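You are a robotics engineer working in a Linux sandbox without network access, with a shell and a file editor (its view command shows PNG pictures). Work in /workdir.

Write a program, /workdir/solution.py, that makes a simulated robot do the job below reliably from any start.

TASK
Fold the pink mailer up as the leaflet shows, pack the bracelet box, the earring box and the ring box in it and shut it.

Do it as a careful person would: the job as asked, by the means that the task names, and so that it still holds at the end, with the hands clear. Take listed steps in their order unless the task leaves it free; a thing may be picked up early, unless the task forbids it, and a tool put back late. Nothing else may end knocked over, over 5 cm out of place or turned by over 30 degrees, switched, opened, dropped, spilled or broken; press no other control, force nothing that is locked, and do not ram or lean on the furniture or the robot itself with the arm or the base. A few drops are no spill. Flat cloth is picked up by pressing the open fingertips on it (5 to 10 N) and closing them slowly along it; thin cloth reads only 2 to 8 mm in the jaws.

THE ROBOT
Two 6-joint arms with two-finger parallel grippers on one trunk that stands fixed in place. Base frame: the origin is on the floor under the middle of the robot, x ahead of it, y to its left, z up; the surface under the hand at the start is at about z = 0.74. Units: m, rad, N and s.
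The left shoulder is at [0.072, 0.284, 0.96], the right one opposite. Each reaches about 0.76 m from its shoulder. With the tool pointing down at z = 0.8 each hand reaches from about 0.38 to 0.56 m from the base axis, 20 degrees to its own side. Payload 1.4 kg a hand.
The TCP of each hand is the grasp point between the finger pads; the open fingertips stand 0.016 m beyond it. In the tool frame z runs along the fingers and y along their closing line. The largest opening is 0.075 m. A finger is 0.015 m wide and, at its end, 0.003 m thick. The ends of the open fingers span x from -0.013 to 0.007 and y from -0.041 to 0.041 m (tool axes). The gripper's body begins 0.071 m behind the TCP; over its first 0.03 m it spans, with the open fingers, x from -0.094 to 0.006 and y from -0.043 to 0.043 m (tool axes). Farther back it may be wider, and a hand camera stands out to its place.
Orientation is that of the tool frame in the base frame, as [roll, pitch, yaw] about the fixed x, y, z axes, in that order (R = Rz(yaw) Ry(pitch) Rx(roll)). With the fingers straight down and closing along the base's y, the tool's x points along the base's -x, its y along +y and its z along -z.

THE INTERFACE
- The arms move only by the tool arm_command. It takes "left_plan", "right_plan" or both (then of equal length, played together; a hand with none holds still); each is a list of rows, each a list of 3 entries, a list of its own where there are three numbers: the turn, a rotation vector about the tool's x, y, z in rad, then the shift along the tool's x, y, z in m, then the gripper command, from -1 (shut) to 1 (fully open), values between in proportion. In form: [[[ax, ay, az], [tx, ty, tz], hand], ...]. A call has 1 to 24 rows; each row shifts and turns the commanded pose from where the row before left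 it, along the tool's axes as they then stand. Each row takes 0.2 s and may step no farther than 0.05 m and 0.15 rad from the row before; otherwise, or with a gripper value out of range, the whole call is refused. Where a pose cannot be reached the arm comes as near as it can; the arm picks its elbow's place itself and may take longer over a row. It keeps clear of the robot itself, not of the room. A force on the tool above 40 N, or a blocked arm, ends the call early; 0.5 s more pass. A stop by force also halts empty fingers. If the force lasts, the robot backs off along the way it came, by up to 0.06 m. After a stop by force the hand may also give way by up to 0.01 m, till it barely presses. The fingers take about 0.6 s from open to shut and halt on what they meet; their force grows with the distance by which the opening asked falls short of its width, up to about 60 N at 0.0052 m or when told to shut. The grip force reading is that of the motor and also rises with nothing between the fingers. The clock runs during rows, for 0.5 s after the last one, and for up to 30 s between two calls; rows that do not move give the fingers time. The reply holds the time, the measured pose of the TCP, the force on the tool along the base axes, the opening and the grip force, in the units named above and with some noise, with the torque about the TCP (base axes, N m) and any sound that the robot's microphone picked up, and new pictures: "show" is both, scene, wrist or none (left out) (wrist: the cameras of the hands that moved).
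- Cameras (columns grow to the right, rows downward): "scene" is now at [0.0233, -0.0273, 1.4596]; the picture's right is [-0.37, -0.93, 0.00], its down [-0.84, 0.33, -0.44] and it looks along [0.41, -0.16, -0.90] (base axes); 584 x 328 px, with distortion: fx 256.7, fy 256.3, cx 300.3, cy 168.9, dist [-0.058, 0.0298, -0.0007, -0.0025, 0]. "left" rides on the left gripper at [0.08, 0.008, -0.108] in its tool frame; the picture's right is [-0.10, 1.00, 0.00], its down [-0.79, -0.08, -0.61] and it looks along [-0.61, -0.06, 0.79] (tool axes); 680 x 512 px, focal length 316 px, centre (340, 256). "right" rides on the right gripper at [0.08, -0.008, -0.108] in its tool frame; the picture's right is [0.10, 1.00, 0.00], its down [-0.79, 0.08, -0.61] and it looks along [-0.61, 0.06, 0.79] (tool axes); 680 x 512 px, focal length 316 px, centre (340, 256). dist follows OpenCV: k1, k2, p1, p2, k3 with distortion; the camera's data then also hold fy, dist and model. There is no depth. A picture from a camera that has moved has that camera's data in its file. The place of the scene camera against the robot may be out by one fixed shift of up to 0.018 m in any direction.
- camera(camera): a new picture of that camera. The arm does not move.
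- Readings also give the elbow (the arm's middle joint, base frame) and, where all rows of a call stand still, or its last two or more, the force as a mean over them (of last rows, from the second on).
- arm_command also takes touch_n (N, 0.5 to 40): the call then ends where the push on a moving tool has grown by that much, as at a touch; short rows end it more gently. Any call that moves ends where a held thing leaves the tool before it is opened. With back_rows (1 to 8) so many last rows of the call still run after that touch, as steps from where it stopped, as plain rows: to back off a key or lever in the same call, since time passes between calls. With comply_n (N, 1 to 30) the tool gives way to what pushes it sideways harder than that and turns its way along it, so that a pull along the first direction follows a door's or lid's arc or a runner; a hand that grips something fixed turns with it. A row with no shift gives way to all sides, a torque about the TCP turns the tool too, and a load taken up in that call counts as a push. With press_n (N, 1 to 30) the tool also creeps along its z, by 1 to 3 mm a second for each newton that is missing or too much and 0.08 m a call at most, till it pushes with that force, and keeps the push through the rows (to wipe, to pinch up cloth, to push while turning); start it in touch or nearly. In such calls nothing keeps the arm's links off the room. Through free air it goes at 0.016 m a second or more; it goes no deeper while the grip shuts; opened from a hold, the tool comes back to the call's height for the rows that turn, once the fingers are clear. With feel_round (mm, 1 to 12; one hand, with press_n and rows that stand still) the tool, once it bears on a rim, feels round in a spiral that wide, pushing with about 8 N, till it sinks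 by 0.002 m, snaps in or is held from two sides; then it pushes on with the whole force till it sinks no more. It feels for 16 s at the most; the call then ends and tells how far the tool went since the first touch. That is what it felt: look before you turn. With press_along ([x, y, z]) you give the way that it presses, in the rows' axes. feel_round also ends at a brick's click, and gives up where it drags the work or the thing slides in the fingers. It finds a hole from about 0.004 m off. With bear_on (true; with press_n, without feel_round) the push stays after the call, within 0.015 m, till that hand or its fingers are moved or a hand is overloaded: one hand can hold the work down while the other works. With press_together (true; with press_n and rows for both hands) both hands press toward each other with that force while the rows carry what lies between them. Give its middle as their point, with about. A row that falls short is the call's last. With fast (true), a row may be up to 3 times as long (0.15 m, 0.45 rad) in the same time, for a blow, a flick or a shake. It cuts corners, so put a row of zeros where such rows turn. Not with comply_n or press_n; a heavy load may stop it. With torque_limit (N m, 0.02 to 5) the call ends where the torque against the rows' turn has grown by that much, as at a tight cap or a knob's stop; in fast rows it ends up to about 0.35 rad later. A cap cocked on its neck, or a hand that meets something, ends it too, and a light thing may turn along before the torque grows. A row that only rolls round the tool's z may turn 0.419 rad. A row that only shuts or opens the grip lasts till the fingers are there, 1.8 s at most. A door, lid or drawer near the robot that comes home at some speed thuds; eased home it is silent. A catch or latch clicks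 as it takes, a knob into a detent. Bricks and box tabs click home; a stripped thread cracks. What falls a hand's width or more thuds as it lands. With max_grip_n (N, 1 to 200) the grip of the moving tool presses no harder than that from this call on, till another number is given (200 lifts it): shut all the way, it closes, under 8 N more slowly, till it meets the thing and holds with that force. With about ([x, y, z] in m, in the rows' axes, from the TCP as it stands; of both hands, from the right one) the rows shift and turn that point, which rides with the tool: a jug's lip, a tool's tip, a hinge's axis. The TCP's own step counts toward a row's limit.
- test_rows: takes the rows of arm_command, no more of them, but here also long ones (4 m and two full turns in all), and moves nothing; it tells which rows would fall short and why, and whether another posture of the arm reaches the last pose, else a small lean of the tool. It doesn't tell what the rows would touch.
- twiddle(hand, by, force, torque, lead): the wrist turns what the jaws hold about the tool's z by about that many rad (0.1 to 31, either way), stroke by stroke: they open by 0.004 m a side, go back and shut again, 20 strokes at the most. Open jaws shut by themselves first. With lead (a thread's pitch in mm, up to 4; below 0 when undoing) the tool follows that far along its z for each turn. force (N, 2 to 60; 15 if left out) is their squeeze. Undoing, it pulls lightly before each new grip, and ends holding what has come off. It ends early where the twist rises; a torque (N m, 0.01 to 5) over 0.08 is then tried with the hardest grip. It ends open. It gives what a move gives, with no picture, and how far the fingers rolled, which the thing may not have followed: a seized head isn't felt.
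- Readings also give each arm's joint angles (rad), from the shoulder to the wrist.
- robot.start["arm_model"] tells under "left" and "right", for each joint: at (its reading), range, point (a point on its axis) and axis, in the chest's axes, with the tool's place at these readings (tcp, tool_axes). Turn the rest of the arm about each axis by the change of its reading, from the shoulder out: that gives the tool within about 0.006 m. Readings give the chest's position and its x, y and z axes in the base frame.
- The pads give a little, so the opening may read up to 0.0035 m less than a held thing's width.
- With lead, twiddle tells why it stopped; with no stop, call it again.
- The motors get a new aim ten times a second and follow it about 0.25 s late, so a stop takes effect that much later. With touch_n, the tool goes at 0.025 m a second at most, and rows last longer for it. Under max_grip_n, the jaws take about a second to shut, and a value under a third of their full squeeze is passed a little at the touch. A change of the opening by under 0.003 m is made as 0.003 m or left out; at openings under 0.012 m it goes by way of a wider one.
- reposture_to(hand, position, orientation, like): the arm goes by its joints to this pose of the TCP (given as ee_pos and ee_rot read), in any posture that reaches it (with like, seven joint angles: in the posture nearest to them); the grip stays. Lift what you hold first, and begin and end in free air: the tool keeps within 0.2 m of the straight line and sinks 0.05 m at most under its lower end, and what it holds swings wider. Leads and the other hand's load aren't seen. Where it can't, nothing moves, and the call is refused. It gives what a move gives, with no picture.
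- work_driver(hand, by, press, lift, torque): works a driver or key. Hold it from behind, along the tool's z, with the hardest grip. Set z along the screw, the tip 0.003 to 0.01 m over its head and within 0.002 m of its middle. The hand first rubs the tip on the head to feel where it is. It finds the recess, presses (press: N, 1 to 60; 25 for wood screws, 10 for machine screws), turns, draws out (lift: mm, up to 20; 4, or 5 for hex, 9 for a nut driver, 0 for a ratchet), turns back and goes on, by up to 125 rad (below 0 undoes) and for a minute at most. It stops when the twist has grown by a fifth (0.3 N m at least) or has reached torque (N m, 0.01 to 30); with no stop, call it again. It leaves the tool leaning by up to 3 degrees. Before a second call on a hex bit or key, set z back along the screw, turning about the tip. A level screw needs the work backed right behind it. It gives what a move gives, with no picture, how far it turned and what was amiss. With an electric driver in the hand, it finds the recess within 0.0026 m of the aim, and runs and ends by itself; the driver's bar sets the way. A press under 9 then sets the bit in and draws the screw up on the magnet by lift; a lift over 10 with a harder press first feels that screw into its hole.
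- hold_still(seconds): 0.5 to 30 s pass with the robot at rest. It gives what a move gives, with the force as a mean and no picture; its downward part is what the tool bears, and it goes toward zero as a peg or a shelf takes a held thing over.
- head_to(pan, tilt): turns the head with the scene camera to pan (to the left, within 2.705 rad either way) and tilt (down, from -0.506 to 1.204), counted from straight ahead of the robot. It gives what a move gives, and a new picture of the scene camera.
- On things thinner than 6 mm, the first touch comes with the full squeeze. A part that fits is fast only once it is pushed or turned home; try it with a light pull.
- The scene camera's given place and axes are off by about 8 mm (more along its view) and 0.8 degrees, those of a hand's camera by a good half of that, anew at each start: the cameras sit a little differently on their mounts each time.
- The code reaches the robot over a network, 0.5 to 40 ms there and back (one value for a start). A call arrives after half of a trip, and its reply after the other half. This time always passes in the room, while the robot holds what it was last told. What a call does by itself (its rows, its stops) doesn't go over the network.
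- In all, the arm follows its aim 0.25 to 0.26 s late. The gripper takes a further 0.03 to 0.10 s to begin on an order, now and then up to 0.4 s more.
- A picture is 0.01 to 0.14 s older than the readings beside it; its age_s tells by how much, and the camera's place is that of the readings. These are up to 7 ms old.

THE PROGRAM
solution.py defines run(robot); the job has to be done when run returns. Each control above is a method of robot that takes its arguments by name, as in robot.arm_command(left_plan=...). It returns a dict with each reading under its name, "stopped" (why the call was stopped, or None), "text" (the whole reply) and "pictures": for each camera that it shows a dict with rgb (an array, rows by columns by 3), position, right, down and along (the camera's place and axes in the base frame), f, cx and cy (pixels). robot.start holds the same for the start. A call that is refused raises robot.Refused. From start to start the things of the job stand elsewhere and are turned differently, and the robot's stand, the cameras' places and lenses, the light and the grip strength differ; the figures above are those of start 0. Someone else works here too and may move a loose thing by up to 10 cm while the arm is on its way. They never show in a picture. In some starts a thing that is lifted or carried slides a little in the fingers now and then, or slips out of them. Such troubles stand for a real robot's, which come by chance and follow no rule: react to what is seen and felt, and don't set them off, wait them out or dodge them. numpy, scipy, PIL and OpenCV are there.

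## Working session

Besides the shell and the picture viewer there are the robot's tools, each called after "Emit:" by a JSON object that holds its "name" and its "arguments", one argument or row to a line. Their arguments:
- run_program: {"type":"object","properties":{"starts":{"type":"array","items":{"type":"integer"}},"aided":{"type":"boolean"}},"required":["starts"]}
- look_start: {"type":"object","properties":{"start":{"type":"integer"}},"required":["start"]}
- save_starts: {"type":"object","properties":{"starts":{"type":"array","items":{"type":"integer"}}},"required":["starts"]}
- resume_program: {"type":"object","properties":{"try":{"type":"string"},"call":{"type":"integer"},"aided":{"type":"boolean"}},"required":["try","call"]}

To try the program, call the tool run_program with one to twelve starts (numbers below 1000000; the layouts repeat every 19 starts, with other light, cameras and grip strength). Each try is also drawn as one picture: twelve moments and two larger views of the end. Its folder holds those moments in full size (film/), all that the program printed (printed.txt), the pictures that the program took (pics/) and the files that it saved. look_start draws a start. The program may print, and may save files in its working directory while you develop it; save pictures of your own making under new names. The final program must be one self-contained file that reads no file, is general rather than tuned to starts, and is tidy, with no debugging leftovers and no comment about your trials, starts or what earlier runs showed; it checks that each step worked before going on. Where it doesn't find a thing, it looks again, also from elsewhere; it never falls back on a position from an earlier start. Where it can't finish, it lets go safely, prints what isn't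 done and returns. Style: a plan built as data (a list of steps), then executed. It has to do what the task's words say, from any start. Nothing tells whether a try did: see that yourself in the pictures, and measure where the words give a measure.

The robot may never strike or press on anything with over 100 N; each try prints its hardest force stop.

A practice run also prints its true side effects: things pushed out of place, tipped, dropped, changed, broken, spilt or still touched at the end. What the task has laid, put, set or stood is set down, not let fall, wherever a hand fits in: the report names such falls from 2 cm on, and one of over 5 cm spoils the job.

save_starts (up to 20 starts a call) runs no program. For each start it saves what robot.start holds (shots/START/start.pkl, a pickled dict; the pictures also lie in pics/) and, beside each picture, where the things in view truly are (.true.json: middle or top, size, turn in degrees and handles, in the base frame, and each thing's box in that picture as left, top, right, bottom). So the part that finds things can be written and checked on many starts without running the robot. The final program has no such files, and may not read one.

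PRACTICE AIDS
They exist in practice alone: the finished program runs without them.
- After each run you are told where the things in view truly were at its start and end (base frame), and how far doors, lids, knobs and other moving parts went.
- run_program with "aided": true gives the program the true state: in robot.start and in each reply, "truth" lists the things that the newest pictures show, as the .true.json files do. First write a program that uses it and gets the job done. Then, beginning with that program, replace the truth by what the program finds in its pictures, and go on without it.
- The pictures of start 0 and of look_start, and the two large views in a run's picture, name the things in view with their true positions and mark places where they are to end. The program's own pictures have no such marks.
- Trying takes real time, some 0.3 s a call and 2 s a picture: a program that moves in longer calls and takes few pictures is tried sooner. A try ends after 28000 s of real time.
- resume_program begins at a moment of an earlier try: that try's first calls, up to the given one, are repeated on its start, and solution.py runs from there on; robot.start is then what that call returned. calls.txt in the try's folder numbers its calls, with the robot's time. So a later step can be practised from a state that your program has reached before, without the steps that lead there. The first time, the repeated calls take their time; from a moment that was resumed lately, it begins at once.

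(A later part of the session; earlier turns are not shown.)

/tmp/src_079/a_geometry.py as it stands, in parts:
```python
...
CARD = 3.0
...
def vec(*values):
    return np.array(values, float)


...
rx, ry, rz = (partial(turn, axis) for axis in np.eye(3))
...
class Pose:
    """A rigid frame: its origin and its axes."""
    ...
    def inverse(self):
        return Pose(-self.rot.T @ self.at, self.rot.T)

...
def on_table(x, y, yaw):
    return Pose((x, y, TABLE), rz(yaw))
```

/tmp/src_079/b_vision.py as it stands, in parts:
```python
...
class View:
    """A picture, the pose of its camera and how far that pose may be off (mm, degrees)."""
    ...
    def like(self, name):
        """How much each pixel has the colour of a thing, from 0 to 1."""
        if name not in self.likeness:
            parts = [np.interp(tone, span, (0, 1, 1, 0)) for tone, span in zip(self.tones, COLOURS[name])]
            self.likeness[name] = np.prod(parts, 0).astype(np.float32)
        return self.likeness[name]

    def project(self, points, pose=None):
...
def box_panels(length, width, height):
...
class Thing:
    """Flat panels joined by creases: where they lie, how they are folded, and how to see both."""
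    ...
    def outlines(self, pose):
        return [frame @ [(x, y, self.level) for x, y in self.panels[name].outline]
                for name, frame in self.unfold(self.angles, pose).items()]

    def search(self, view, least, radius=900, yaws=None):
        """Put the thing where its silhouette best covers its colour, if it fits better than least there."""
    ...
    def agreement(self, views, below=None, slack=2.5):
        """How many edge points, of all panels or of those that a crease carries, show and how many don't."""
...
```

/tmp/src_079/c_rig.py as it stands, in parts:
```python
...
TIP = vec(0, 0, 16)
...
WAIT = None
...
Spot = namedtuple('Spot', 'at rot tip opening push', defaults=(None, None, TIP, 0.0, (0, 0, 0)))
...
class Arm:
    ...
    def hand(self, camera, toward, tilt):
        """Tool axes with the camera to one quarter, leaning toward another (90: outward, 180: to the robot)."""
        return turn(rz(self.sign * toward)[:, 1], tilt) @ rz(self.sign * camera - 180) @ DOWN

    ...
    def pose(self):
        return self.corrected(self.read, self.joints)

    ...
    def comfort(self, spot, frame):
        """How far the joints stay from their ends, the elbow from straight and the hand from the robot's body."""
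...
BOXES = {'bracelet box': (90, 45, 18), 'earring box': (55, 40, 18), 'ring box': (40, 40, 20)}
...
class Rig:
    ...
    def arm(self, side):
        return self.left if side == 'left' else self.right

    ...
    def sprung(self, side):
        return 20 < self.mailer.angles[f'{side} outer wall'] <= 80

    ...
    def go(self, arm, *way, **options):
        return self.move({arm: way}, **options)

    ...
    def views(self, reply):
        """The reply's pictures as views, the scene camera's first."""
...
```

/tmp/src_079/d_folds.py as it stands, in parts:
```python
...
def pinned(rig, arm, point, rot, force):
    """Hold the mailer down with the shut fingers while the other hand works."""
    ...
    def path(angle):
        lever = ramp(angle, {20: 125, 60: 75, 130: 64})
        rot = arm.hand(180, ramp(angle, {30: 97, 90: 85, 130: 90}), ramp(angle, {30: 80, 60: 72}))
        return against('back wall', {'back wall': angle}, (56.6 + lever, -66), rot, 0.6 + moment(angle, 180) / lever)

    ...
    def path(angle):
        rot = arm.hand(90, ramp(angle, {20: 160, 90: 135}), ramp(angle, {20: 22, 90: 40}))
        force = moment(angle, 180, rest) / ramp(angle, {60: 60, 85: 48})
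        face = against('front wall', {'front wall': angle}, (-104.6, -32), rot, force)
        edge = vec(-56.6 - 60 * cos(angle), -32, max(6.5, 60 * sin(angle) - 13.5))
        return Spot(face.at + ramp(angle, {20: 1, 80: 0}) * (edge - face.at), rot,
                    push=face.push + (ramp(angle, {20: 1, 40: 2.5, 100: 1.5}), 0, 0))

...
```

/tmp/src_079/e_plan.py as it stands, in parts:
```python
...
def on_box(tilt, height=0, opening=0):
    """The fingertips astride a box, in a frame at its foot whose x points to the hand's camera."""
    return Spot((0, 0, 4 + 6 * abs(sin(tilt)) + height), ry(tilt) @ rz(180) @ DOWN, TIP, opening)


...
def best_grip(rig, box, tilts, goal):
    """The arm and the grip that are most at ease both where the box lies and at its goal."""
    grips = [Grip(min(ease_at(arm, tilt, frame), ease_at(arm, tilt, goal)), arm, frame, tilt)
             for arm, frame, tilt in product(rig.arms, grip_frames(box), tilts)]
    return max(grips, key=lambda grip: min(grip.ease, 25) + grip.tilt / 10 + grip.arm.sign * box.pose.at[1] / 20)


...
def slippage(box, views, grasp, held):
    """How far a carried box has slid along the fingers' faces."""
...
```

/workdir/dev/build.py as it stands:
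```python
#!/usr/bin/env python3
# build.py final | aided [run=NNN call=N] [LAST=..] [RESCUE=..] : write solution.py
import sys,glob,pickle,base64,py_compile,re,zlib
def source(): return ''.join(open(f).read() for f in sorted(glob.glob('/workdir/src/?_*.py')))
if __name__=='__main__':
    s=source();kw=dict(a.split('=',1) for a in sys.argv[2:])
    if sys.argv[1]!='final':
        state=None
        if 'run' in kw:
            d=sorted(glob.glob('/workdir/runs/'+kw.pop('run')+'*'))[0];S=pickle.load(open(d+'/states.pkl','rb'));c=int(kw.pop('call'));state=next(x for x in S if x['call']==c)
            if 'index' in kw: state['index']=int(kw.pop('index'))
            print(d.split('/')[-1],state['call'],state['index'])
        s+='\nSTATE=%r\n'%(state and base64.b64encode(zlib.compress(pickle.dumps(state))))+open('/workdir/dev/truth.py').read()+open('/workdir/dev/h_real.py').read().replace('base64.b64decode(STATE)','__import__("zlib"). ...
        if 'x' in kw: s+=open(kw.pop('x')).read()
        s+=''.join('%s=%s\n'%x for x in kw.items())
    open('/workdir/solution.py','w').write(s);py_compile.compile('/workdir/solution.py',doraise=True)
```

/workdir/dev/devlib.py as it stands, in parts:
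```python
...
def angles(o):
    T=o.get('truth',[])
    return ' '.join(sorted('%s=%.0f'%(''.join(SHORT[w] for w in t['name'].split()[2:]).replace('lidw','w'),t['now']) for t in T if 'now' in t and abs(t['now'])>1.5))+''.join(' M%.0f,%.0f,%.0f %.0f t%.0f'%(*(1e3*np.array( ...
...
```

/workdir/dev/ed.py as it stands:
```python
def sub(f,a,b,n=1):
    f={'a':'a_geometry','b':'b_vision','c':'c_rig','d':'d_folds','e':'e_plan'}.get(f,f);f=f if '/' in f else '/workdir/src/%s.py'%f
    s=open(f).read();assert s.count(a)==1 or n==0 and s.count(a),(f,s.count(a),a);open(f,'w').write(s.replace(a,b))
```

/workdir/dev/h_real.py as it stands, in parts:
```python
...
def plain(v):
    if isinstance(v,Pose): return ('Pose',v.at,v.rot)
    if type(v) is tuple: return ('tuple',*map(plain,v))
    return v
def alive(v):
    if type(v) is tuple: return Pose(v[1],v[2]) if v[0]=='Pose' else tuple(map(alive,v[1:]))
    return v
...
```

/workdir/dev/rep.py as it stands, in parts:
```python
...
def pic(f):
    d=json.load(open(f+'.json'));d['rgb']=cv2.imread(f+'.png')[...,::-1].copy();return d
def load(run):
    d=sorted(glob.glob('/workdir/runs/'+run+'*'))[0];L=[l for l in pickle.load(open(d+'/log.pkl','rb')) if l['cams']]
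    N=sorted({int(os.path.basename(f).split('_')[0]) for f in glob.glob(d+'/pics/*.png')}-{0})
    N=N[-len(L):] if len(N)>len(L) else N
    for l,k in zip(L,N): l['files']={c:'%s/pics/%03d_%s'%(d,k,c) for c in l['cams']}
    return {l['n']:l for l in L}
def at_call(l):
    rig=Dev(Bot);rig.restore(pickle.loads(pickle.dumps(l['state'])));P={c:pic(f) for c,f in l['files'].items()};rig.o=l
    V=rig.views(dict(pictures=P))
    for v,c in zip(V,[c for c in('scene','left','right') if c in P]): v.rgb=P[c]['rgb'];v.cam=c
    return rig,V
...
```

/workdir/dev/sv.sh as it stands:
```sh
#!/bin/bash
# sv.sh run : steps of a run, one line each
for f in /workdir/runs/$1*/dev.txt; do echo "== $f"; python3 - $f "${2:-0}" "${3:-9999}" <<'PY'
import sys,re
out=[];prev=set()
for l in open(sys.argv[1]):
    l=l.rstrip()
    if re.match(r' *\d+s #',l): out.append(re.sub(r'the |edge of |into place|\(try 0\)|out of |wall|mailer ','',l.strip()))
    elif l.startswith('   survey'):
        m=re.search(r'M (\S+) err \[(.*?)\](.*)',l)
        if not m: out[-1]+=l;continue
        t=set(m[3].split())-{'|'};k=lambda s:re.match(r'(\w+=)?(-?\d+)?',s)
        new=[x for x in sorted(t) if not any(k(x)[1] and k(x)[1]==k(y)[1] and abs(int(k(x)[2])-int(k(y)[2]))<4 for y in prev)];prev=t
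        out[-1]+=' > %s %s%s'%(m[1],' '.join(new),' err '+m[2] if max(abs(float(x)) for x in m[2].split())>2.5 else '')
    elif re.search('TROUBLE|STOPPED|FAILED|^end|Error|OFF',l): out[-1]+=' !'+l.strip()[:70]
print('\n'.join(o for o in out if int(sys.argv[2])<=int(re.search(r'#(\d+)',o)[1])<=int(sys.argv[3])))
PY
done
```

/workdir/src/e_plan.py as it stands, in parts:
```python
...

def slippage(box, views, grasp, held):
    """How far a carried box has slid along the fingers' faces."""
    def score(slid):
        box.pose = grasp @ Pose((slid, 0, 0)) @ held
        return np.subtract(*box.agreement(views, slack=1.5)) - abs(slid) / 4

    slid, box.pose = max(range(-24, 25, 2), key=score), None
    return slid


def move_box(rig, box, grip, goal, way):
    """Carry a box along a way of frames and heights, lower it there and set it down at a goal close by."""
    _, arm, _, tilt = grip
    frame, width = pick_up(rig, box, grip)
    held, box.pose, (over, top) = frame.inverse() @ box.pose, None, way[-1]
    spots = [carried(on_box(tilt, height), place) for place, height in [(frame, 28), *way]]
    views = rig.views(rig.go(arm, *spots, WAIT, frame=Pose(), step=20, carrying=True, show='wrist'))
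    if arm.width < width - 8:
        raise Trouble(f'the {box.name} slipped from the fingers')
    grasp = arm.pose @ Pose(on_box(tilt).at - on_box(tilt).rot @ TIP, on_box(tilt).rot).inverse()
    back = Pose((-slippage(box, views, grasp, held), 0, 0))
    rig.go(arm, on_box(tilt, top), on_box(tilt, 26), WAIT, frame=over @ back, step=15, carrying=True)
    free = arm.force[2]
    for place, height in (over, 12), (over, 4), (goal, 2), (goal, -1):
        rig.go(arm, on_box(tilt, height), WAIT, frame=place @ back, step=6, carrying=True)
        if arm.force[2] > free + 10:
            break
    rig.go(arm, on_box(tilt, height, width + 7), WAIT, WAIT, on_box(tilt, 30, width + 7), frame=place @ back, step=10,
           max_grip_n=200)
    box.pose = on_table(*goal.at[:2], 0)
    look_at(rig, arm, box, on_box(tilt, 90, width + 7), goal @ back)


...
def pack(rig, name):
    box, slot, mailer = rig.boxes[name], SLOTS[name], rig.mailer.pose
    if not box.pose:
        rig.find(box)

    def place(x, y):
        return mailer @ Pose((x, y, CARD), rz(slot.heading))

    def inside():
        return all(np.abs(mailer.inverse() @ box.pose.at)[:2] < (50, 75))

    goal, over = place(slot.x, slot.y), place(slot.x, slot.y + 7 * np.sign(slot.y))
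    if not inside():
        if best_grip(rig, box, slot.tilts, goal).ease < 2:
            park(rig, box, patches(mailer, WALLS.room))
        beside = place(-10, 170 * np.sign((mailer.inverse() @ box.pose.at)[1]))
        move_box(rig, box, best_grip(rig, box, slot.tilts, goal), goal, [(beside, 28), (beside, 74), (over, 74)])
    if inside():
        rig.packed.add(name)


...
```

View /tmp/a.png

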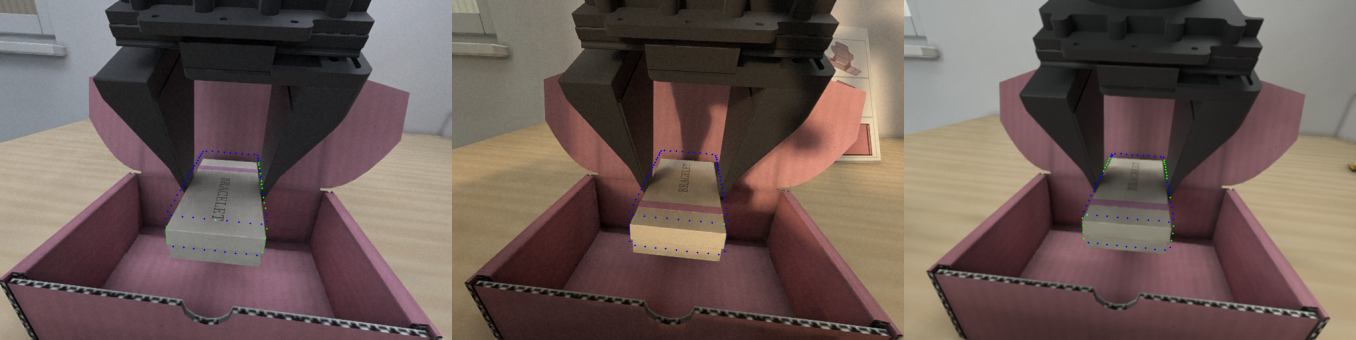

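```bash
cd /workdir/dev; cat > /tmp/slip.py <<'E'
import sys;sys.path.insert(0,'/workdir/dev')
from rep import *
C=[]
for d in sorted(glob.glob('/workdir/runs/07[239]_*')):
    run=os.path.basename(d);T=open(d+'/dev.txt').read().split('\n');L=None;step=''
    for i,line in enumerate(T):
        m=re.match(r' *\d+s #\d+ \[\d+\] (.*) \(try',line)
        if m: step=m[1]
        m=re.match(r' +slippage (\S+) true (\S+)',line)
        if m:
            n=int(T[i-1].split()[0]);L=L or load(run);tr=np.array(m[2].split(','),float)
            name=next(re.search(r'(\w+ box)',x)[1] for x in T[i:i+14] if re.search(r'(\w+ box)',x))
            rig,V=at_call(L[n]);arm=rig.arm(L[n]['cams'][0]);box=rig.boxes[name]
            z=arm.pose.rot[:,2];x=arm.pose.rot[:,0];tilt=min((28,10,-8,-15),key=lambda t:abs((arm.pose.rot@on_box(t).rot.T)[2,2]-1))
            grasp=arm.pose@Pose(on_box(tilt).at-on_box(tilt).rot@TIP,on_box(tilt).rot).inverse()
            q=90 if name=='earring box' else 0
            C.append(dict(run=run,n=n,name=name,pack='pack' in step,true=tr,old=int(m[1]),grasp=plain(grasp),q=q,pic=L[n]['files'][L[n]['cams'][0]],pose=plain(V[0].pose),tilt=tilt))
pickle.dump(C,open('/tmp/slipC.pkl','wb'));print(len(C))
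E
python3 /tmp/slip.py; cat > /tmp/slip2.py <<'E'
import sys;sys.path.insert(0,'/workdir/dev')
from rep import *
C=pickle.load(open('/tmp/slipC.pkl','rb'))
def sil(box,view,grasp,held):
    own=view.like(box.name)
    if box.name=='bracelet box': own=np.maximum(own,view.like('table'))
    image=own-view.like('mailer')*(1-own)
    def score(shift):
        inside=np.zeros(image.shape,np.uint8)
        for corners in box.outlines(grasp@Pose(shift)@held): cv2.fillPoly(inside,[np.rint(view.project(corners)).astype(np.int32)],1)
        return image[inside>0].sum()
    S={s:score(s) for s in product(range(-24,25,2),[0],(-6,-3,0,3))}
    b=max(S,key=lambda s:S[s]*(1-abs(s[0])/500-abs(s[2])/200))
    return b[0],b[2]
bad=0
for c in C:
    if not c['pack']: continue
    v=View(pic(c['pic']),alive(c['pose']),(1,1));box=Thing(c['name'],box_panels(*BOXES[c['name']]),BOXES[c['name']][2],0,-90.)
    g=alive(c['grasp']);r=[]
    for fake in(0,-12,12):
        held=Pose((c['true'][0]-fake,c['true'][1],0),rz(c['q']))
        x,z=sil(box,v,g,held);r.append((x-fake,z))
    e=max(abs(a) for a,b in r);bad+=e>4
    if e>2: print(c['run'],c['n'],c['name'],c['tilt'],c['true'],c['old'],r)
print(bad,sum(c['pack'] for c in C))
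E
python3 /tmp/slip2.py | tail -50
```

```text
153
072_start19 354 bracelet box 28 [-1.  1.  7.] 0 [(0, 0), (0, 0), (-4, -3)]
072_start19 381 ring box 10 [ 4. -1. 12.] 0 [(-4, 0), (-4, 0), (-4, 0)]
072_start21 309 earring box -8 [ 3.  0. 10.] 0 [(-4, 0), (-4, 0), (-4, 0)]
072_start21 323 ring box 10 [3. 1. 8.] 2 [(-2, 0), (-2, 0), (-4, -3)]
072_start22 361 earring box 10 [3. 0. 9.] 2 [(-2, 0), (-2, 0), (-4, -3)]
072_start30 292 ring box 10 [1. 1. 6.] 0 [(0, 0), (0, 0), (-4, -6)]
072_start36 311 bracelet box 28 [0. 3. 9.] 0 [(-4, -3), (-4, -3), (-4, -3)]
072_start36 325 earring box -8 [0. 0. 9.] -2 [(-4, -3), (-4, -3), (-4, -3)]
072_start36 338 ring box 10 [2. 0. 9.] 0 [(-4, -3), (-4, -3), (-4, -3)]
072_start37 282 earring box 10 [3. 0. 7.] 4 [(-4, -3), (-4, -3), (-4, -3)]
072_start37 295 ring box 10 [ 2.  1. 10.] 0 [(-4, -3), (-4, -3), (-4, -3)]
073_start40 310 earring box -8 [4. 0. 7.] 0 [(-4, 0), (-4, 0), (-4, 0)]
073_start40 324 ring box 10 [3. 0. 8.] 2 [(-4, -3), (-2, 0), (-4, -3)]
073_start48 279 earring box 10 [1. 0. 8.] 0 [(0, 0), (0, 0), (-4, -3)]
073_start50 313 ring box 10 [4. 1. 6.] 2 [(-2, 0), (-2, 0), (-4, -3)]
073_start56 291 ring box 10 [2. 1. 8.] 2 [(-4, -3), (-4, -3), (-6, -6)]
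079_start58 287 earring box -8 [1. 1. 7.] 2 [(-4, 0), (-4, 0), (-4, 0)]
079_start58 300 ring box 10 [ 3.  0. 10.] 2 [(-4, -3), (-4, -3), (-4, -3)]
079_start61 305 earring box 10 [3. 0. 9.] 2 [(-4, -3), (-4, -3), (-4, -3)]
079_start61 319 ring box 10 [5. 0. 9.] 4 [(-4, -3), (-4, -3), (-4, -3)]
079_start63 332 ring box 10 [5. 1. 9.] 4 [(-4, -3), (-4, -3), (-4, -3)]
079_start64 328 bracelet box 28 [ 0.  1. 11.] -2 [(-2, 0), (-2, 0), (-4, 0)]
079_start66 324 ring box 10 [2. 1. 7.] 4 [(0, -3), (0, -3), (-4, -6)]
079_start68 299 earring box -8 [3. 0. 8.] 0 [(-4, 0), (-4, 0), (-4, 0)]
079_start70 288 bracelet box 28 [0. 1. 9.] 0 [(0, 0), (0, 0), (-4, -3)]
079_start74 286 bracelet box 28 [0. 2. 7.] 0 [(0, 0), (0, 0), (-4, -3)]
079_start74 300 earring box -8 [4. 0. 8.] 4 [(-4, 0), (-4, 0), (-4, 0)]
079_start75 262 earring box 10 [ 2. -1.  8.] 2 [(-4, -6), (-4, -6), (-4, -6)]
079_start75 275 ring box 10 [ 4.  2. 10.] 0 [(-6, -3), (-6, -3), (-6, -3)]
2 78
```

```bash
cd /workdir/dev; cat > /tmp/e.py <<'E'
import sys;sys.path.insert(0,'/workdir/dev')
from ed import sub
sub('e','''def slippage(box, views, grasp, held):
    """How far a carried box has slid along the fingers' faces."""
    def score(slid):
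        box.pose = grasp @ Pose((slid, 0, 0)) @ held
        return np.subtract(*box.agreement(views, slack=1.5)) - abs(slid) / 4

    slid, box.pose = max(range(-24, 25, 2), key=score), None
    return slid


def move_box(rig, box, grip, goal, way):
''','''def slippage(box, view, grasp, held):
    """How far a box that shows against the mailer has slid along the fingers' faces, if that is worth heeding."""
    own = np.maximum(view.like(box.name), view.like('table') * (box.name == 'bracelet box'))
    image = own - view.like('mailer') * (1 - own)

    def cover(shift):
        inside = np.zeros(image.shape, np.uint8)
        for corners in box.outlines(grasp @ Pose(shift) @ held):
            cv2.fillPoly(inside, [np.rint(view.project(corners)).astype(np.int32)], 1)
        return image[inside > 0].sum() * (1 - abs(shift[0]) / 500 - abs(shift[2]) / 120)

    slid = max(product(range(-24, 25, 2), [0], (-6, -3, 0, 3)), key=cover)[0]
    return slid if abs(slid) > 5 else 0


def move_box(rig, box, grip, goal, way, snug=False):
''')
sub('e','''    views = rig.views(rig.go(arm, *spots, WAIT, frame=Pose(), step=20, carrying=True, show='wrist'))
''','''    view, = rig.views(rig.go(arm, *spots, WAIT, frame=Pose(), step=20, carrying=True, show='wrist'))
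''')
sub('e','''Pose((-slippage(box, views, grasp, held), 0, 0))''','''Pose((-slippage(box, view, grasp, held) if snug else 0, 0, 0))''')
sub('e','''        move_box(rig, box, best_grip(rig, box, slot.tilts, goal), goal, [(beside, 28), (beside, 74), (over, 74)])
''','''        move_box(rig, box, best_grip(rig, box, slot.tilts, goal), goal, [(beside, 28), (beside, 74), (over, 74)],
                 snug=True)
''')
E
python3 /tmp/e.py; cat > /tmp/p.py <<'E'
import sys;sys.path.insert(0,'/workdir/dev')
from rep import *
L=load('079_start73');rig,V=at_call(L[58]);h=rig.left
for P in [(234,-145,18),(244,-136,16),(258,-134,14),(262,-155,6),(277,-49,-10),(290,-159,-19),(308,-196,16),(380,-184,-33),(327,-30,-11),(464,28,27),(450,103,-3)]:
  for h in rig.arms:
    print(P,h.side,[round(min(h.comfort(Spot(vec(x,h.sign*45,3)+d*-h.hand(90,95,27)[:,2],h.hand(90,95,27)),on_table(*P)) for d in(0,80))) for x in(0,40,85,150)])
E
python3 /tmp/p.py; grep -h "pinned" ../runs/07[39]*/dev.txt | grep -c "reach"
```

```text
(234, -145, 18) left [-33, -6, 34, 35]
(234, -145, 18) right [-9, 23, 24, 26]
(244, -136, 16) left [-21, 5, 37, 34]
(244, -136, 16) right [0, 27, 27, 28]
(258, -134, 14) left [-6, 23, 35, 32]
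(258, -134, 14) right [14, 28, 29, 29]
(262, -155, 6) left [3, 34, 32, 27]
(262, -155, 6) right [18, 30, 31, 31]
(277, -49, -10) left [34, 38, 35, 28]
(277, -49, -10) right [8, 33, 42, 39]
(290, -159, -19) left [31, 27, 20, -5]
(290, -159, -19) right [6, 24, 34, 41]
(308, -196, 16) left [30, 29, 27, 23]
(308, -196, 16) right [8, 11, 14, 17]
(380, -184, -33) left [13, -15, -42, -71]
(380, -184, -33) right [30, 38, 42, 37]
(327, -30, -11) left [39, 35, 31, 23]
(327, -30, -11) right [38, 43, 40, 34]
(464, 28, 27) left [36, 33, 30, 23]
(464, 28, 27) right [19, 2, -26, -55]
(450, 103, -3) left [34, 29, 23, 4]
(450, 103, -3) right [26, 21, 13, -25]
8
```

```bash
cd /workdir/dev; cat > /tmp/e.py <<'E'
import sys;sys.path.insert(0,'/workdir/dev')
from ed import sub
sub('d','''def slide_by_flap(rig, arm, goal):
''','''def steadied(rig, arm):
    """Pin the mailer down at the first place that an arm reaches with ease, if there is one."""
    rot, y = arm.hand(90, 95, 27), arm.sign * 45
    for x in (0, 40, 85) if rig.mailer.angles['back wall'] < 10 else [0]:
        if not rig.sprung(arm.side) and arm.comfort(Spot((x, y, CARD), rot), rig.mailer.pose) > 10 + 8 * rig.attempt:
            return pinned(rig, arm, (x, y), rot, 8)
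    return nullcontext()


def slide_by_flap(rig, arm, goal):
''')
sub('d','''    with nullcontext() if rig.sprung(holder.side) else pinned(rig, holder, (0, -s * 45), holder.hand(90, 95, 27), 8):
''','''    with steadied(rig, holder):
''')
E
python3 /tmp/e.py; sed -n 1,200p h_local.py | grep -n "layout\|put\|def \|argv" | head -40; sed -n 1,60p h_dry.py
```

```text
2:# h_local.py key=value...: the program on my own model, seeing by truth.  layout=k first=i last=j
7:kw=dict(layout=13,first=1,last=99,verbose=0,gsm=4e-7,muf=.6,views=((200,30),),front=185,noise=0,bias=(0,0,0),state=None,snap=())
8:for a in sys.argv[1:]:
10:O={k:kw.pop(k) for k in('layout','first','last','verbose','views','front','noise','bias','state','snap')}
11:m,b=lay2.layout(O['layout']);b={n:v or (420,330,20) for n,v in b.items()};b.update(kw.pop('put',{}))
22:    def see(s):
25:    def views(s,reply): return [None]
26:    def track(s,views,expected): s.see();return True
27:    def approach(s,arm,spot): s.go(arm,spot,WAIT)
28:    def find(s,thing): s.see()
29:    def interpolate(s,ways,frame,step,twist):
35:    def move(s,ways,*k,show=None,**kw):
44:def look_at(rig,arm,box,spot,frame):
47:def logged(step):
48:    def action(rig):
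#!/usr/bin/env python3
import sys,os,time,pickle,numpy as np
import build,lay2
G={'__name__':'sol'};exec(compile(build.source()+open('/workdir/dev/truth.py').read(),'sol','exec'),G);globals().update({k:v for k,v in G.items() if k[0]!='_'})
class Bot:
    start=pickle.load(open('/workdir/shots/13/start.pkl','rb'))
    class Refused(Exception): pass
CORN=np.array([(x,y,z) for x in(-94,6) for y in(-47,47) for z in(-85,-62)]+[(0,0,16)],float)
CAM=np.array([(x,y,z) for x in(-21,21) for y in(-21,21) for z in(-21,21)],float)@ry(-37).T+(88,0,-118)
class Dry(Rig):
    def reset(s): s.gap=0;s.margin=99;s.room=99;s.which='';s.low=999
    def call(s,name,**k): return dict(stopped=None,text='',pictures={})
    def approach(s,arm,spot): s.go(arm,spot)
    def views(s,r): return []
    def move(s,ways,frame=None,step=30,twist=7,**k):
        for a in ways:
            def solve(goal,joints,a=a):
                q,gap=Arm.solve(a,goal,joints);m=np.minimum(q-a.limits[:,0],a.limits[:,1]-q);s.gap=max(s.gap,gap)
                if m.min()<s.margin: s.margin=m.min();s.which=a.side[0]+str(m.argmin());f=sys._getframe(3);s.line=(f if f.f_code.co_name!='go' else f.f_back).f_lineno
                b,P,_=a.chain(q);s.low=min(s.low,P[3:6,2].min()-740 if 0 else P[4,2]-740);w=b@CORN;c=b@CAM;s.room=min(s.room,np.maximum(w[:,0]-184,w[:,2]-890).min(),np.maximum(c[:,0]-156,c[:,2]-845).min());a.last=q
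                return q,min(gap,24)
            a.solve=solve;a.last=a.joints
        rows,aims=s.interpolate(ways,frame or s.mailer.pose,max(step,25),max(twist,7))
        for a in ways:
            del a.solve;a.told,a.opening=rows[a][-1];a.read=a.told;a.joints=a.last;a.aim=aims[a];a.width=60
def rig_at(pose,angles):
    r=Dry(Bot);r.reset()
    for a in r.arms: a.errors[6]=10
    r.mailer.pose=pose;r.mailer.angles.update(angles);r.latched={s for s in SIDES if r.upright(s)};r.stand_by(*r.arms);r.reset();return r
G['press']=lambda rig,arm,spot,force:(rig.go(arm,spot),spot.at-5*UP)[1]
A0={};A1={'right inner wall':18,'left inner wall':18,'right lid wing':16};A2={**A1,'front wall':22};A3={**A2,'back wall':74,'lid':-14};A4={**A3,'front wall':83}
A5={**A4,**finished_side('right'),'back wall':86};A6={**A5,**finished_side('left')};A7={**A6,'right lid wing':92,'tuck flap':58}
STEPS={'lipR':(lambda r:pinch_up(r,LIPS['right']),A0,0),'lipL':(lambda r:pinch_up(r,LIPS['left']),A0,0),'wing':(lambda r:pinch_up(r,WING),A0,0),'crease':(crease_front_wall,A1,0),'bcrease':(crease_back_wall,A2,0),'back':(raise_back_wall,{**A2,'back wall':27},0),
 'towL':(lambda r:slide_by_flap(r,r.left,r.mailer.pose),A1,0),'towR':(lambda r:slide_by_flap(r,r.right,r.mailer.pose),A1,0),
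 'front':(raise_front_wall,A3,1),'Rbe':(lambda r:fold_back_ear(r,'right'),A4,1),'Lbe':(lambda r:fold_back_ear(r,'left'),A4,1),'Rfe':(lambda r:fold_front_ear(r,'right'),A4,1),'Lfe':(lambda r:fold_front_ear(r,'left'),A4,1),
 'sideR':(lambda r:roll_side(r,'right'),A4,1),'sideL':(lambda r:roll_side(r,'left'),A5,1),'Rw':(crease_right_wing,A6,2),'tuck':(crease_tuck_flap,A6,2),'shut':(shut_lid,A7,2)}
def trial(name,x,y,yaw):
    f,A,_=STEPS[name];r=rig_at(on_table(x,y,yaw),A);f(r);return '%3s%4.0f%s%4.0f w%-3d'%('g%d'%r.gap if r.gap>1 else '',r.margin,r.which,r.room,r.low)
if __name__=='__main__':
    group=int(sys.argv[1]);poses=eval(sys.argv[2]);names=[n for n in STEPS if STEPS[n][2]==group] if group>=0 else sys.argv[3].split()
    print(' '*14+''.join('%14s'%n for n in names))
    for p in poses: print('%14s'%I(p)+''.join(' '+trial(n,*p) for n in names),flush=True)
```

```bash
cd /workdir/dev; cat h_local.py; cat /tmp/w.py
```

```text
#!/usr/bin/env python3
# h_local.py key=value...: the program on my own model, seeing by truth.  layout=k first=i last=j
import sys,os,time,pickle,numpy as np
import sim,build,lay2
G={'__name__':'sol'};exec(compile(build.source()+open('/workdir/dev/truth.py').read(),'sol','exec'),G);globals().update({k:v for k,v in G.items() if k[0]!='_'})
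Arm.SAG=np.zeros(6)
kw=dict(layout=13,first=1,last=99,verbose=0,gsm=4e-7,muf=.6,views=((200,30),),front=185,noise=0,bias=(0,0,0),state=None,snap=())
for a in sys.argv[1:]:
    k,v=a.split('=',1);kw[k]=eval(v)
O={k:kw.pop(k) for k in('layout','first','last','verbose','views','front','noise','bias','state','snap')}
m,b=lay2.layout(O['layout']);b={n:v or (420,330,20) for n,v in b.items()};b.update(kw.pop('put',{}))
SIDE={s+k:v for s in('left','right') for k,v in {' inner wall':95,' outer wall':89,' wall top':84,' front ear':90,' back ear':90}.items()}
PRE={'tray':dict(mailer=(380,0,0),latched=('right','left'),rest={'right lid wing':14,'back wall':88,'lid':-15,'front wall':88,**SIDE}),
     'ears':dict(mailer=(400,0,0),rest={'right lid wing':18,'back wall':79,'lid':-15,'front wall':83,'right inner wall':20,'left inner wall':20,'right front ear':85,'left front ear':85,'right back ear':85,'left back ear':85}),
     'lips':dict(mailer=(310,0,-10),rest={'right lid wing':17,'right inner wall':18,'left inner wall':18}),None:dict(mailer=m)}[O['state']]
kw={**PRE,**kw,'rest':{**PRE.get('rest',{}),**kw.get('rest',{})}}
robot=sim.Sim(boxes=[(BOXES[n],(*v[:2],740+BOXES[n][2]/2,v[2])) for n,v in b.items()],**kw)
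HAND=np.r_[np.concatenate([f*(1,g,1)+(0,g*20,0) for f in sim.FING for g in(1,-1)]),sim.box(-94,6,-47,47,-85,-62),sim.box(60,115,-30,30,-145,-90)]
LOW=[];rng=np.random.default_rng(kw.get('seed',0))
class Local(Rig):
    touch=set()
    def see(s):
        o=robot.reply();s.mailer.pose=true_mailer(o).nudged(O['noise']*rng.normal(size=6)*(1,1,0,0,0,.3)+np.r_[O['bias'],0,0,0]);s.mailer.angles.update({n:a+O['noise']*rng.normal() for n,a in true_angles(o).items()})
        for n,bx in s.boxes.items(): bx.pose=true_box(o,n)
    def views(s,reply): return [None]
    def track(s,views,expected): s.see();return True
    def approach(s,arm,spot): s.go(arm,spot,WAIT)
    def find(s,thing): s.see()
    def interpolate(s,ways,frame,step,twist):
        rows,aims=super().interpolate(ways,frame,step,twist)
        for a in rows:
            for p,op in rows[a]:
                P=HAND.copy();P[:-16,1]+=np.sign(P[:-16,1])*(op/2-20);w=(s.mailer.pose.inverse()@p)@P;LOW.extend((STEP,*x) for x in w[w[:,2]<26])
        return rows,aims
    def move(s,ways,*k,show=None,**kw):
        o=super().move(ways,*k,show='x' if any(x in STEP for x in O['snap']) else None,**kw);t=robot.contacts()
        if O['verbose']:
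            f=sys._getframe(1)
            while f.f_code.co_name in('go','move'): f=f.f_back
            print('   ',f.f_code.co_name,*['%s(%s) F(%s) w%.0f'%(a.side[0],I(s.mailer.pose.inverse()@(a.pose@TIP)),I(a.force),a.width) for a in ways],fmt(true_angles(o)),t,*([xyy(true_mailer(o).inverse()@true_box(o,n)) for n in s.packed] if O['verbose']>1 else []))
        s.touch|={x.split(':')[0] for x in t.split() if 'KEEP' in x or '!' in x or 'box' in x or any(p in x for p in('cam','wrist','motor','bar','fore','upper'))}
        return o
Thing.search=lambda *a,**k:False
def look_at(rig,arm,box,spot,frame):
    rig.go(arm,spot,WAIT,frame=frame);box.pose=true_box(robot.reply(),box.name)
G['look_at']=look_at;G['slippage']=lambda *a:0
def logged(step):
    def action(rig):
        global STEP;STEP=step.name;t=robot.d.time
        try: step.action(rig)
        finally:
            o=robot.reply();print('%4.0f %3.0fs %s: M%s'%(t,robot.d.time-t,step.name,xyy(true_mailer(o))),fmt({n:a for n,a in true_angles(o).items() if not(n.split()[0] in rig.latched if n.split()[0] in SIDES and 'wing' not in n else 0)}),*sorted(rig.touch),*([xyy(true_mailer(o).inverse()@true_box(o,n) if 'pack' in STEP else true_box(o,n)) for n in BOXES] if 'box' in STEP else []),flush=True);rig.touch=set()
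    return step._replace(action=action,needs=[logged(x) for x in step.needs])
os.chdir('/tmp');STEP='';rig=Local(robot);rig.table_front=O['front'];rig.bare_table=((MAP[...,0]>O['front'])&(MAP[...,0]<560)&(MAP[...,1]<415)&(MAP[...,1]>-540)).astype(np.uint8);rig.see()
for _ in kw.get('latched',()): rig.clicked=True;rig.survey()
rig.survey()
t0=time.time()
try:
    for i,step in enumerate(make_plan()):
        if O['first']<=i<=O['last']: carry_out(rig,logged(step))
except Trouble as t: print('STOPPED',t)
finally:
    if robot.shots: robot.picture(O['views'])
    pickle.dump(LOW,open('/tmp/low.pkl','wb'));print('end %.0fs real %.0fs'%(robot.d.time,time.time()-t0))
import sys;sys.path.insert(0,'/workdir/dev')
from h_dry import *
for k in list(range(19))+[(319,-30,-11),(305,-55,-17),(305,-5,-5),(356,-55,-5)]:
    m=lay2.layout(k)[0] if type(k)==int else k;r=rig_at(on_table(m[0]+8,m[1],m[2]),{});r.table_front=250 if k in(2,3,4,6,11,12,13,18) else 185
    out=[]
    for a in r.arms:
        top,b,sp=best_pinch(r,LIPS[a.side]);here=r.mailer.pose
        h=r.other(a);pin=h.comfort(Spot((0,-a.sign*45,5),h.hand(90,95,27)),here)
        out.append('%s: by %s tilt %3.0f roll %2d grip %4.0f pin %3.0f'%(a.side[0],b.side[0],np.degrees(np.arcsin(sp.rot[0,2])),top,flap_grip(r,a,place_of(r,FLAT))[0],pin))
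    t=time.process_time();a=towing_arm(r,FLAT).side
    print('%2s %14s'%(k if type(k)==int else '',I(m)),' | '.join(out),a,'%.1f'%(time.process_time()-t),best_pinch(r,WING)[0] if type(k)!=int else '')
```

```bash
cd /workdir/dev; (./h_local.py layout=16 "mailer=(234,-145,18)" "rest={'right inner wall':24}" last=2 2>&1 | tail -12 | cut -c1-170) > /tmp/o1.txt & (./h_local.py layout=14 "mailer=(238,-165,10)" last=2 2>&1 | tail -12 | cut -c1-170) > /tmp/o2.txt; wait; cat /tmp/o1.txt /tmp/o2.txt; for s in 58 61 63 70 74 68 75 65 64 66 72; do ./sv.sh 079_start$s 0 110 | grep -E "\[1\]" | sed -e "s/^/$s /" | cut -c1-100; done
```

```text
   3  22s move the boxes out of the way: M234,-145,18 Ri=24 Lm0~box2 Lm1~box2 Lp0~box2 Lp1~box2 372,-459,-59 288,-442,-82 297,275,180
  26  24s slide the mailer into place: M313,-31,-7 Ri=24 Lbody~KEEP
  52  18s lift the edge of the left inner wall: M314,-31,-7 Li=8 Ri=24
  72  17s lift the edge of the left inner wall: M313,-31,-7 Li=25 Ri=24
end 90s real 26s
   3  39s move the boxes out of the way: M238,-165,10  Lm0~box2 Lm1~box2 Lp0~box2 Lp1~box2 Rm0~box1 Rm1~box1 Rp0~box1 Rp1~box1 371,-434,63 265,-491,-90 326,290,0
  43  17s lift an edge to pull by: M238,-166,10 Ri=5
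  63  24s move the boxes out of the way: M238,-166,10 Ri=5 Rm0~box0 Rm1~box0 Rp0~box0 Rp1~box0 387,-477,180 265,-491,-90 326,290,0
  87  18s lift an edge to pull by: M237,-167,10 Ri=17
 107  24s slide the mailer into place: M319,-30,-8 Ri=23
 133  18s lift the edge of the left inner wall: M319,-30,-8 Li=9 Ri=23
 153  11s lift the edge of the left inner wall: M319,-30,-8 Li=10 Ri=22
 166  17s lift the edge of the left inner wall: M318,-31,-9 Li=25 Ri=22
end 185s real 52s
58 55s #20 [1] move boxes way  > 341,-65,-21 
58 107s #47 [1] lift an edge to pull by  > 336,-60,-22 Li=19
58 140s #61 [1] slide   > 329,-34,-11 
61 54s #20 [1] move boxes way  > 443,-67,-15 
61 106s #47 [1] lift an edge to pull by  > 440,-69,-15 Li=19
61 135s #61 [1] slide   > 352,-35,-11 
63 54s #20 [1] move boxes way  > 369,-6,17 
63 105s #47 [1] lift an edge to pull by  > 362,4,17 Ri=12
63 141s #63 [1] lift an edge to pull by (try 1) > 362,4,17 
63 161s #73 [1] slide   > 347,-16,-10 Ri=18+3
63 190s #84 [1] lift left inner   > 345,-16,-11 Li=14
63 216s #96 [1] lift left inner  (try 1) > 344,-14,-11 Li=23
70 54s #20 [1] move boxes way  > 421,5,-7 
70 105s #47 [1] lift an edge to pull by  > 416,7,-8 Li=13
70 138s #61 [1] lift an edge to pull by (try 1) > 414,8,-8 Li=22
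70 169s #75 [1] slide   > 328,-29,-11 
74 54s #20 [1] move boxes way  > 325,25,-35 
74 109s #47 [1] lift an edge to pull by  > 320,32,-37 Li=19
74 143s #61 [1] slide   > 317,-26,-11 
68 54s #20 [1] move boxes way  > 450,103,-3 
68 107s #47 [1] move boxes way (try 1) > 450,103,-3 
68 136s #61 [1] lift an edge to pull by  > 457,98,-4 Ri=15
68 172s #76 [1] slide   > 353,-21,-11 
68 202s #87 [1] lift left inner   > 349,-15,-13 Li=17
75 54s #20 [1] move boxes way  > 380,-184,-33 
75 84s #34 [1] lift an edge to pull by  > 382,-177,-33 Li=18
75 117s #49 [1] slide   > 347,-36,-11 
65 54s #20 [1] move boxes way  > 277,-49,-10 
65 80s #34 [1] lift an edge to pull by  > 273,-44,-11 Li=16
65 110s #46 [1] slide   > 317,-27,-10 
64 54s #20 [1] move boxes way  > 356,71,-17 
64 112s #47 [1] lift an edge to pull by  > 354,74,-17 Ri=17
64 151s #62 [1] slide   > 329,-30,-12 Ri=21+3
64 183s #73 [1] lift left inner   > 325,-25,-13 Li=15
64 209s #85 [1] lift left inner  (try 1) > 323,-22,-14 Li=22
66 53s #20 [1] move boxes way  > 367,22,31 
66 106s #47 [1] lift an edge to pull by  > 365,25,31 Li=11
66 136s #58 [1] lift an edge to pull by (try 1) > 356,24,30 Li=17
66 165s #69 [1] slide   > 344,-5,11 
66 197s #80 [1] slide  (try 1) > 324,-32,-10 
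72 54s #20 [1] move boxes way  > 319,62,16 
72 108s #47 [1] lift an edge to pull by  > 315,55,17 Ri=17
72 140s #60 [1] slide   > 314,-22,-10 
72 171s #71 [1] lift left inner   > 308,-16,-12 Li=17
```

```bash
cd /workdir/dev; ./h_local.py layout=16 "mailer=(234,-145,18)" "rest={'right inner wall':24}" "put={'ring box':(300,290,0)}" last=1 verbose=1 2>&1 | grep -n "" | sed -n 1,16p | cut -c1-200; grep -n "KEEP" sim.py | cut -c1-260
```

```text
1:    stand_by l(120,269,150) F(4,-2,0) w-0 r(75,-159,150) F(-5,1,0) w-0 Ri=24 
2:    pinned l(40,49,6) F(0,3,7) w-0 Ri=24 Lbody~KEEP:0 Lm0~base:11
3:    bear l(40,49,6) F(0,1,10) w-0 Ri=24 Lm0~base:11
4:    slide_by_flap r(37,-217,17) F(-3,1,0) w30 Ri=24 Lm0~base:11
5:    slide_by_flap r(38,-193,28) F(3,-3,-2) w30 Ri=24 Lm0~base:11 Rm1~riw:0
6:    slide_by_flap r(38,-191,29) F(1,-1,-1) w3 Ri=34 Ro=2 Rt=3 Lm0~base:13 Rm0~riw:16 Rm1~riw:10 Rp0~riw:10 Rp1~riw:12
7:    pinned l(38,62,98) F(0,-1,0) w-0 Ri=34 Ro=3 Rt=3 Lm0~base:8 Rm0~riw:10 Rm1~riw:9 Rp0~riw:11 Rp1~riw:11
8:    stand_by l(120,269,150) F(-4,0,0) w-0 Ri=34 Ro=3 Rt=3 Rm0~riw:11 Rm1~riw:9 Rp0~riw:10 Rp1~riw:11
9:    tow r(66,-106,30) F(3,-3,-2) w3 Ri=34 Ro=2 Rt=3 b=2 Rm0~riw:10 Rm1~riw:9 Rp0~riw:10 Rp1~riw:10
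10:    slide_by_flap r(37,-218,77) F(1,0,-2) w30 Ri=24 Rm1~riw:0
11:   3  24s slide the mailer into place: M315,-31,-7 Ri=24 Lbody~KEEP
12:    stand_by l(-10,214,150) F(-5,-1,0) w-0 r(-9,-215,150) F(4,-2,0) w-0 Ri=24 
13:    approach l(0,190,43) F(-1,0,1) w69 Ri=24 
14:    load l(0,190,9) F(0,0,2) w69 Ri=24 
15:    load l(1,189,2) F(-4,2,9) w69 Ri=24 Lm0~low:3 Lm0~lwt:4
16:    load l(1,189,2) F(-3,3,13) w69 Ri=24 Lm0~low:7 Lm0~lwt:6
123:                    if len(w) and w[:,0].min()<(156 if cam else 184): s.touch[nm,'KEEP']=max(s.touch.get((nm,'KEEP'),0),(156 if cam else 184)-w[:,0].min())
```

```bash
cd /workdir/dev; python3 - <<'E'
from ed import sub
sub('d','> 10 + 8 * rig.attempt:','> 15 + 6 * rig.attempt:')
E
./build.py final; awk 'length>120{print FILENAME": "FNR}' ../solution.py; python3 -m pyflakes ../solution.py 2>&1 | head; cat ../src/a_geometry.py; rm -rf /tmp/src_080; cp -r ../src /tmp/src_080
```

```text
python3.13: No module named pyflakes
"""Fold the pink mailer, pack the three jewellery boxes in it and shut it.

Lengths are in mm, angles in degrees and forces in N. In the mailer's frame x points
from the front wall to the lid, y to the left and z up from the table.
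"""
import re
from collections import namedtuple
from contextlib import contextmanager, nullcontext
from functools import partial
from itertools import product, zip_longest

import cv2
import numpy as np
from scipy.optimize import least_squares
from scipy.spatial.transform import Rotation

TABLE = 740.0
CARD = 3.0
UP = np.array([0.0, 0.0, 1.0])
DOWN = np.diag([-1.0, 1.0, -1.0])
SIDES = {'left': 1, 'right': -1}


class Trouble(Exception):
    """A step could not be finished."""


# ---------------------------------------------------------------- geometry

def vec(*values):
    return np.array(values, float)


def unit(v):
    return v / (np.linalg.norm(v, axis=-1, keepdims=True) + 1e-12)


def sin(degrees):
    return np.sin(np.radians(degrees))


def cos(degrees):
    return np.cos(np.radians(degrees))


def tan(degrees):
    return np.tan(np.radians(degrees))


def ramp(x, table):
    """The value at x of the broken line through a table {x: value}."""
    return float(np.interp(x, list(table), list(table.values())))


def series(first, last, step):
    """Evenly spaced values after first, up to last."""
    return np.linspace(first, last, max(1, round(abs(last - first) / step)) + 1)[1:]


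def turn(axis, degrees):
    """Rotation matrix about a unit axis."""
    x, y, z = axis
    k = np.array([[0, -z, y], [z, 0, -x], [-y, x, 0]], float)
    return np.eye(3) + sin(degrees) * k + (1 - cos(degrees)) * k @ k


rx, ry, rz = (partial(turn, axis) for axis in np.eye(3))


def exp_rot(v):
    """Rotation matrix of a rotation vector."""
    return turn(unit(v), np.linalg.norm(v))


def log_rot(rot):
    """Rotation vector of a rotation matrix."""
    return np.degrees(Rotation.from_matrix(rot).as_rotvec())


class Pose:
    """A rigid frame: its origin and its axes."""

    def __init__(self, at=(0, 0, 0), rot=np.eye(3)):
        self.at, self.rot = np.array(at, float), rot

    def __matmul__(self, other):
        if isinstance(other, Pose):
            return Pose(self.at + self.rot @ other.at, self.rot @ other.rot)
        return np.asarray(other, float) @ self.rot.T + self.at

    @property
    def yaw(self):
        return np.degrees(np.arctan2(self.rot[1, 0], self.rot[0, 0]))

    def inverse(self):
        return Pose(-self.rot.T @ self.at, self.rot.T)

    def nudged(self, change):
        return Pose(self.at + change[:3], exp_rot(change[3:]) @ self.rot)

    def change_to(self, other):
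        return np.r_[other.at - self.at, log_rot(other.rot @ self.rot.T)]

    def near(self, other, distance, angle):
        change = self.change_to(other)
        return np.linalg.norm(change[:3]) <= distance and np.linalg.norm(change[3:]) <= angle


def on_table(x, y, yaw):
    return Pose((x, y, TABLE), rz(yaw))
```

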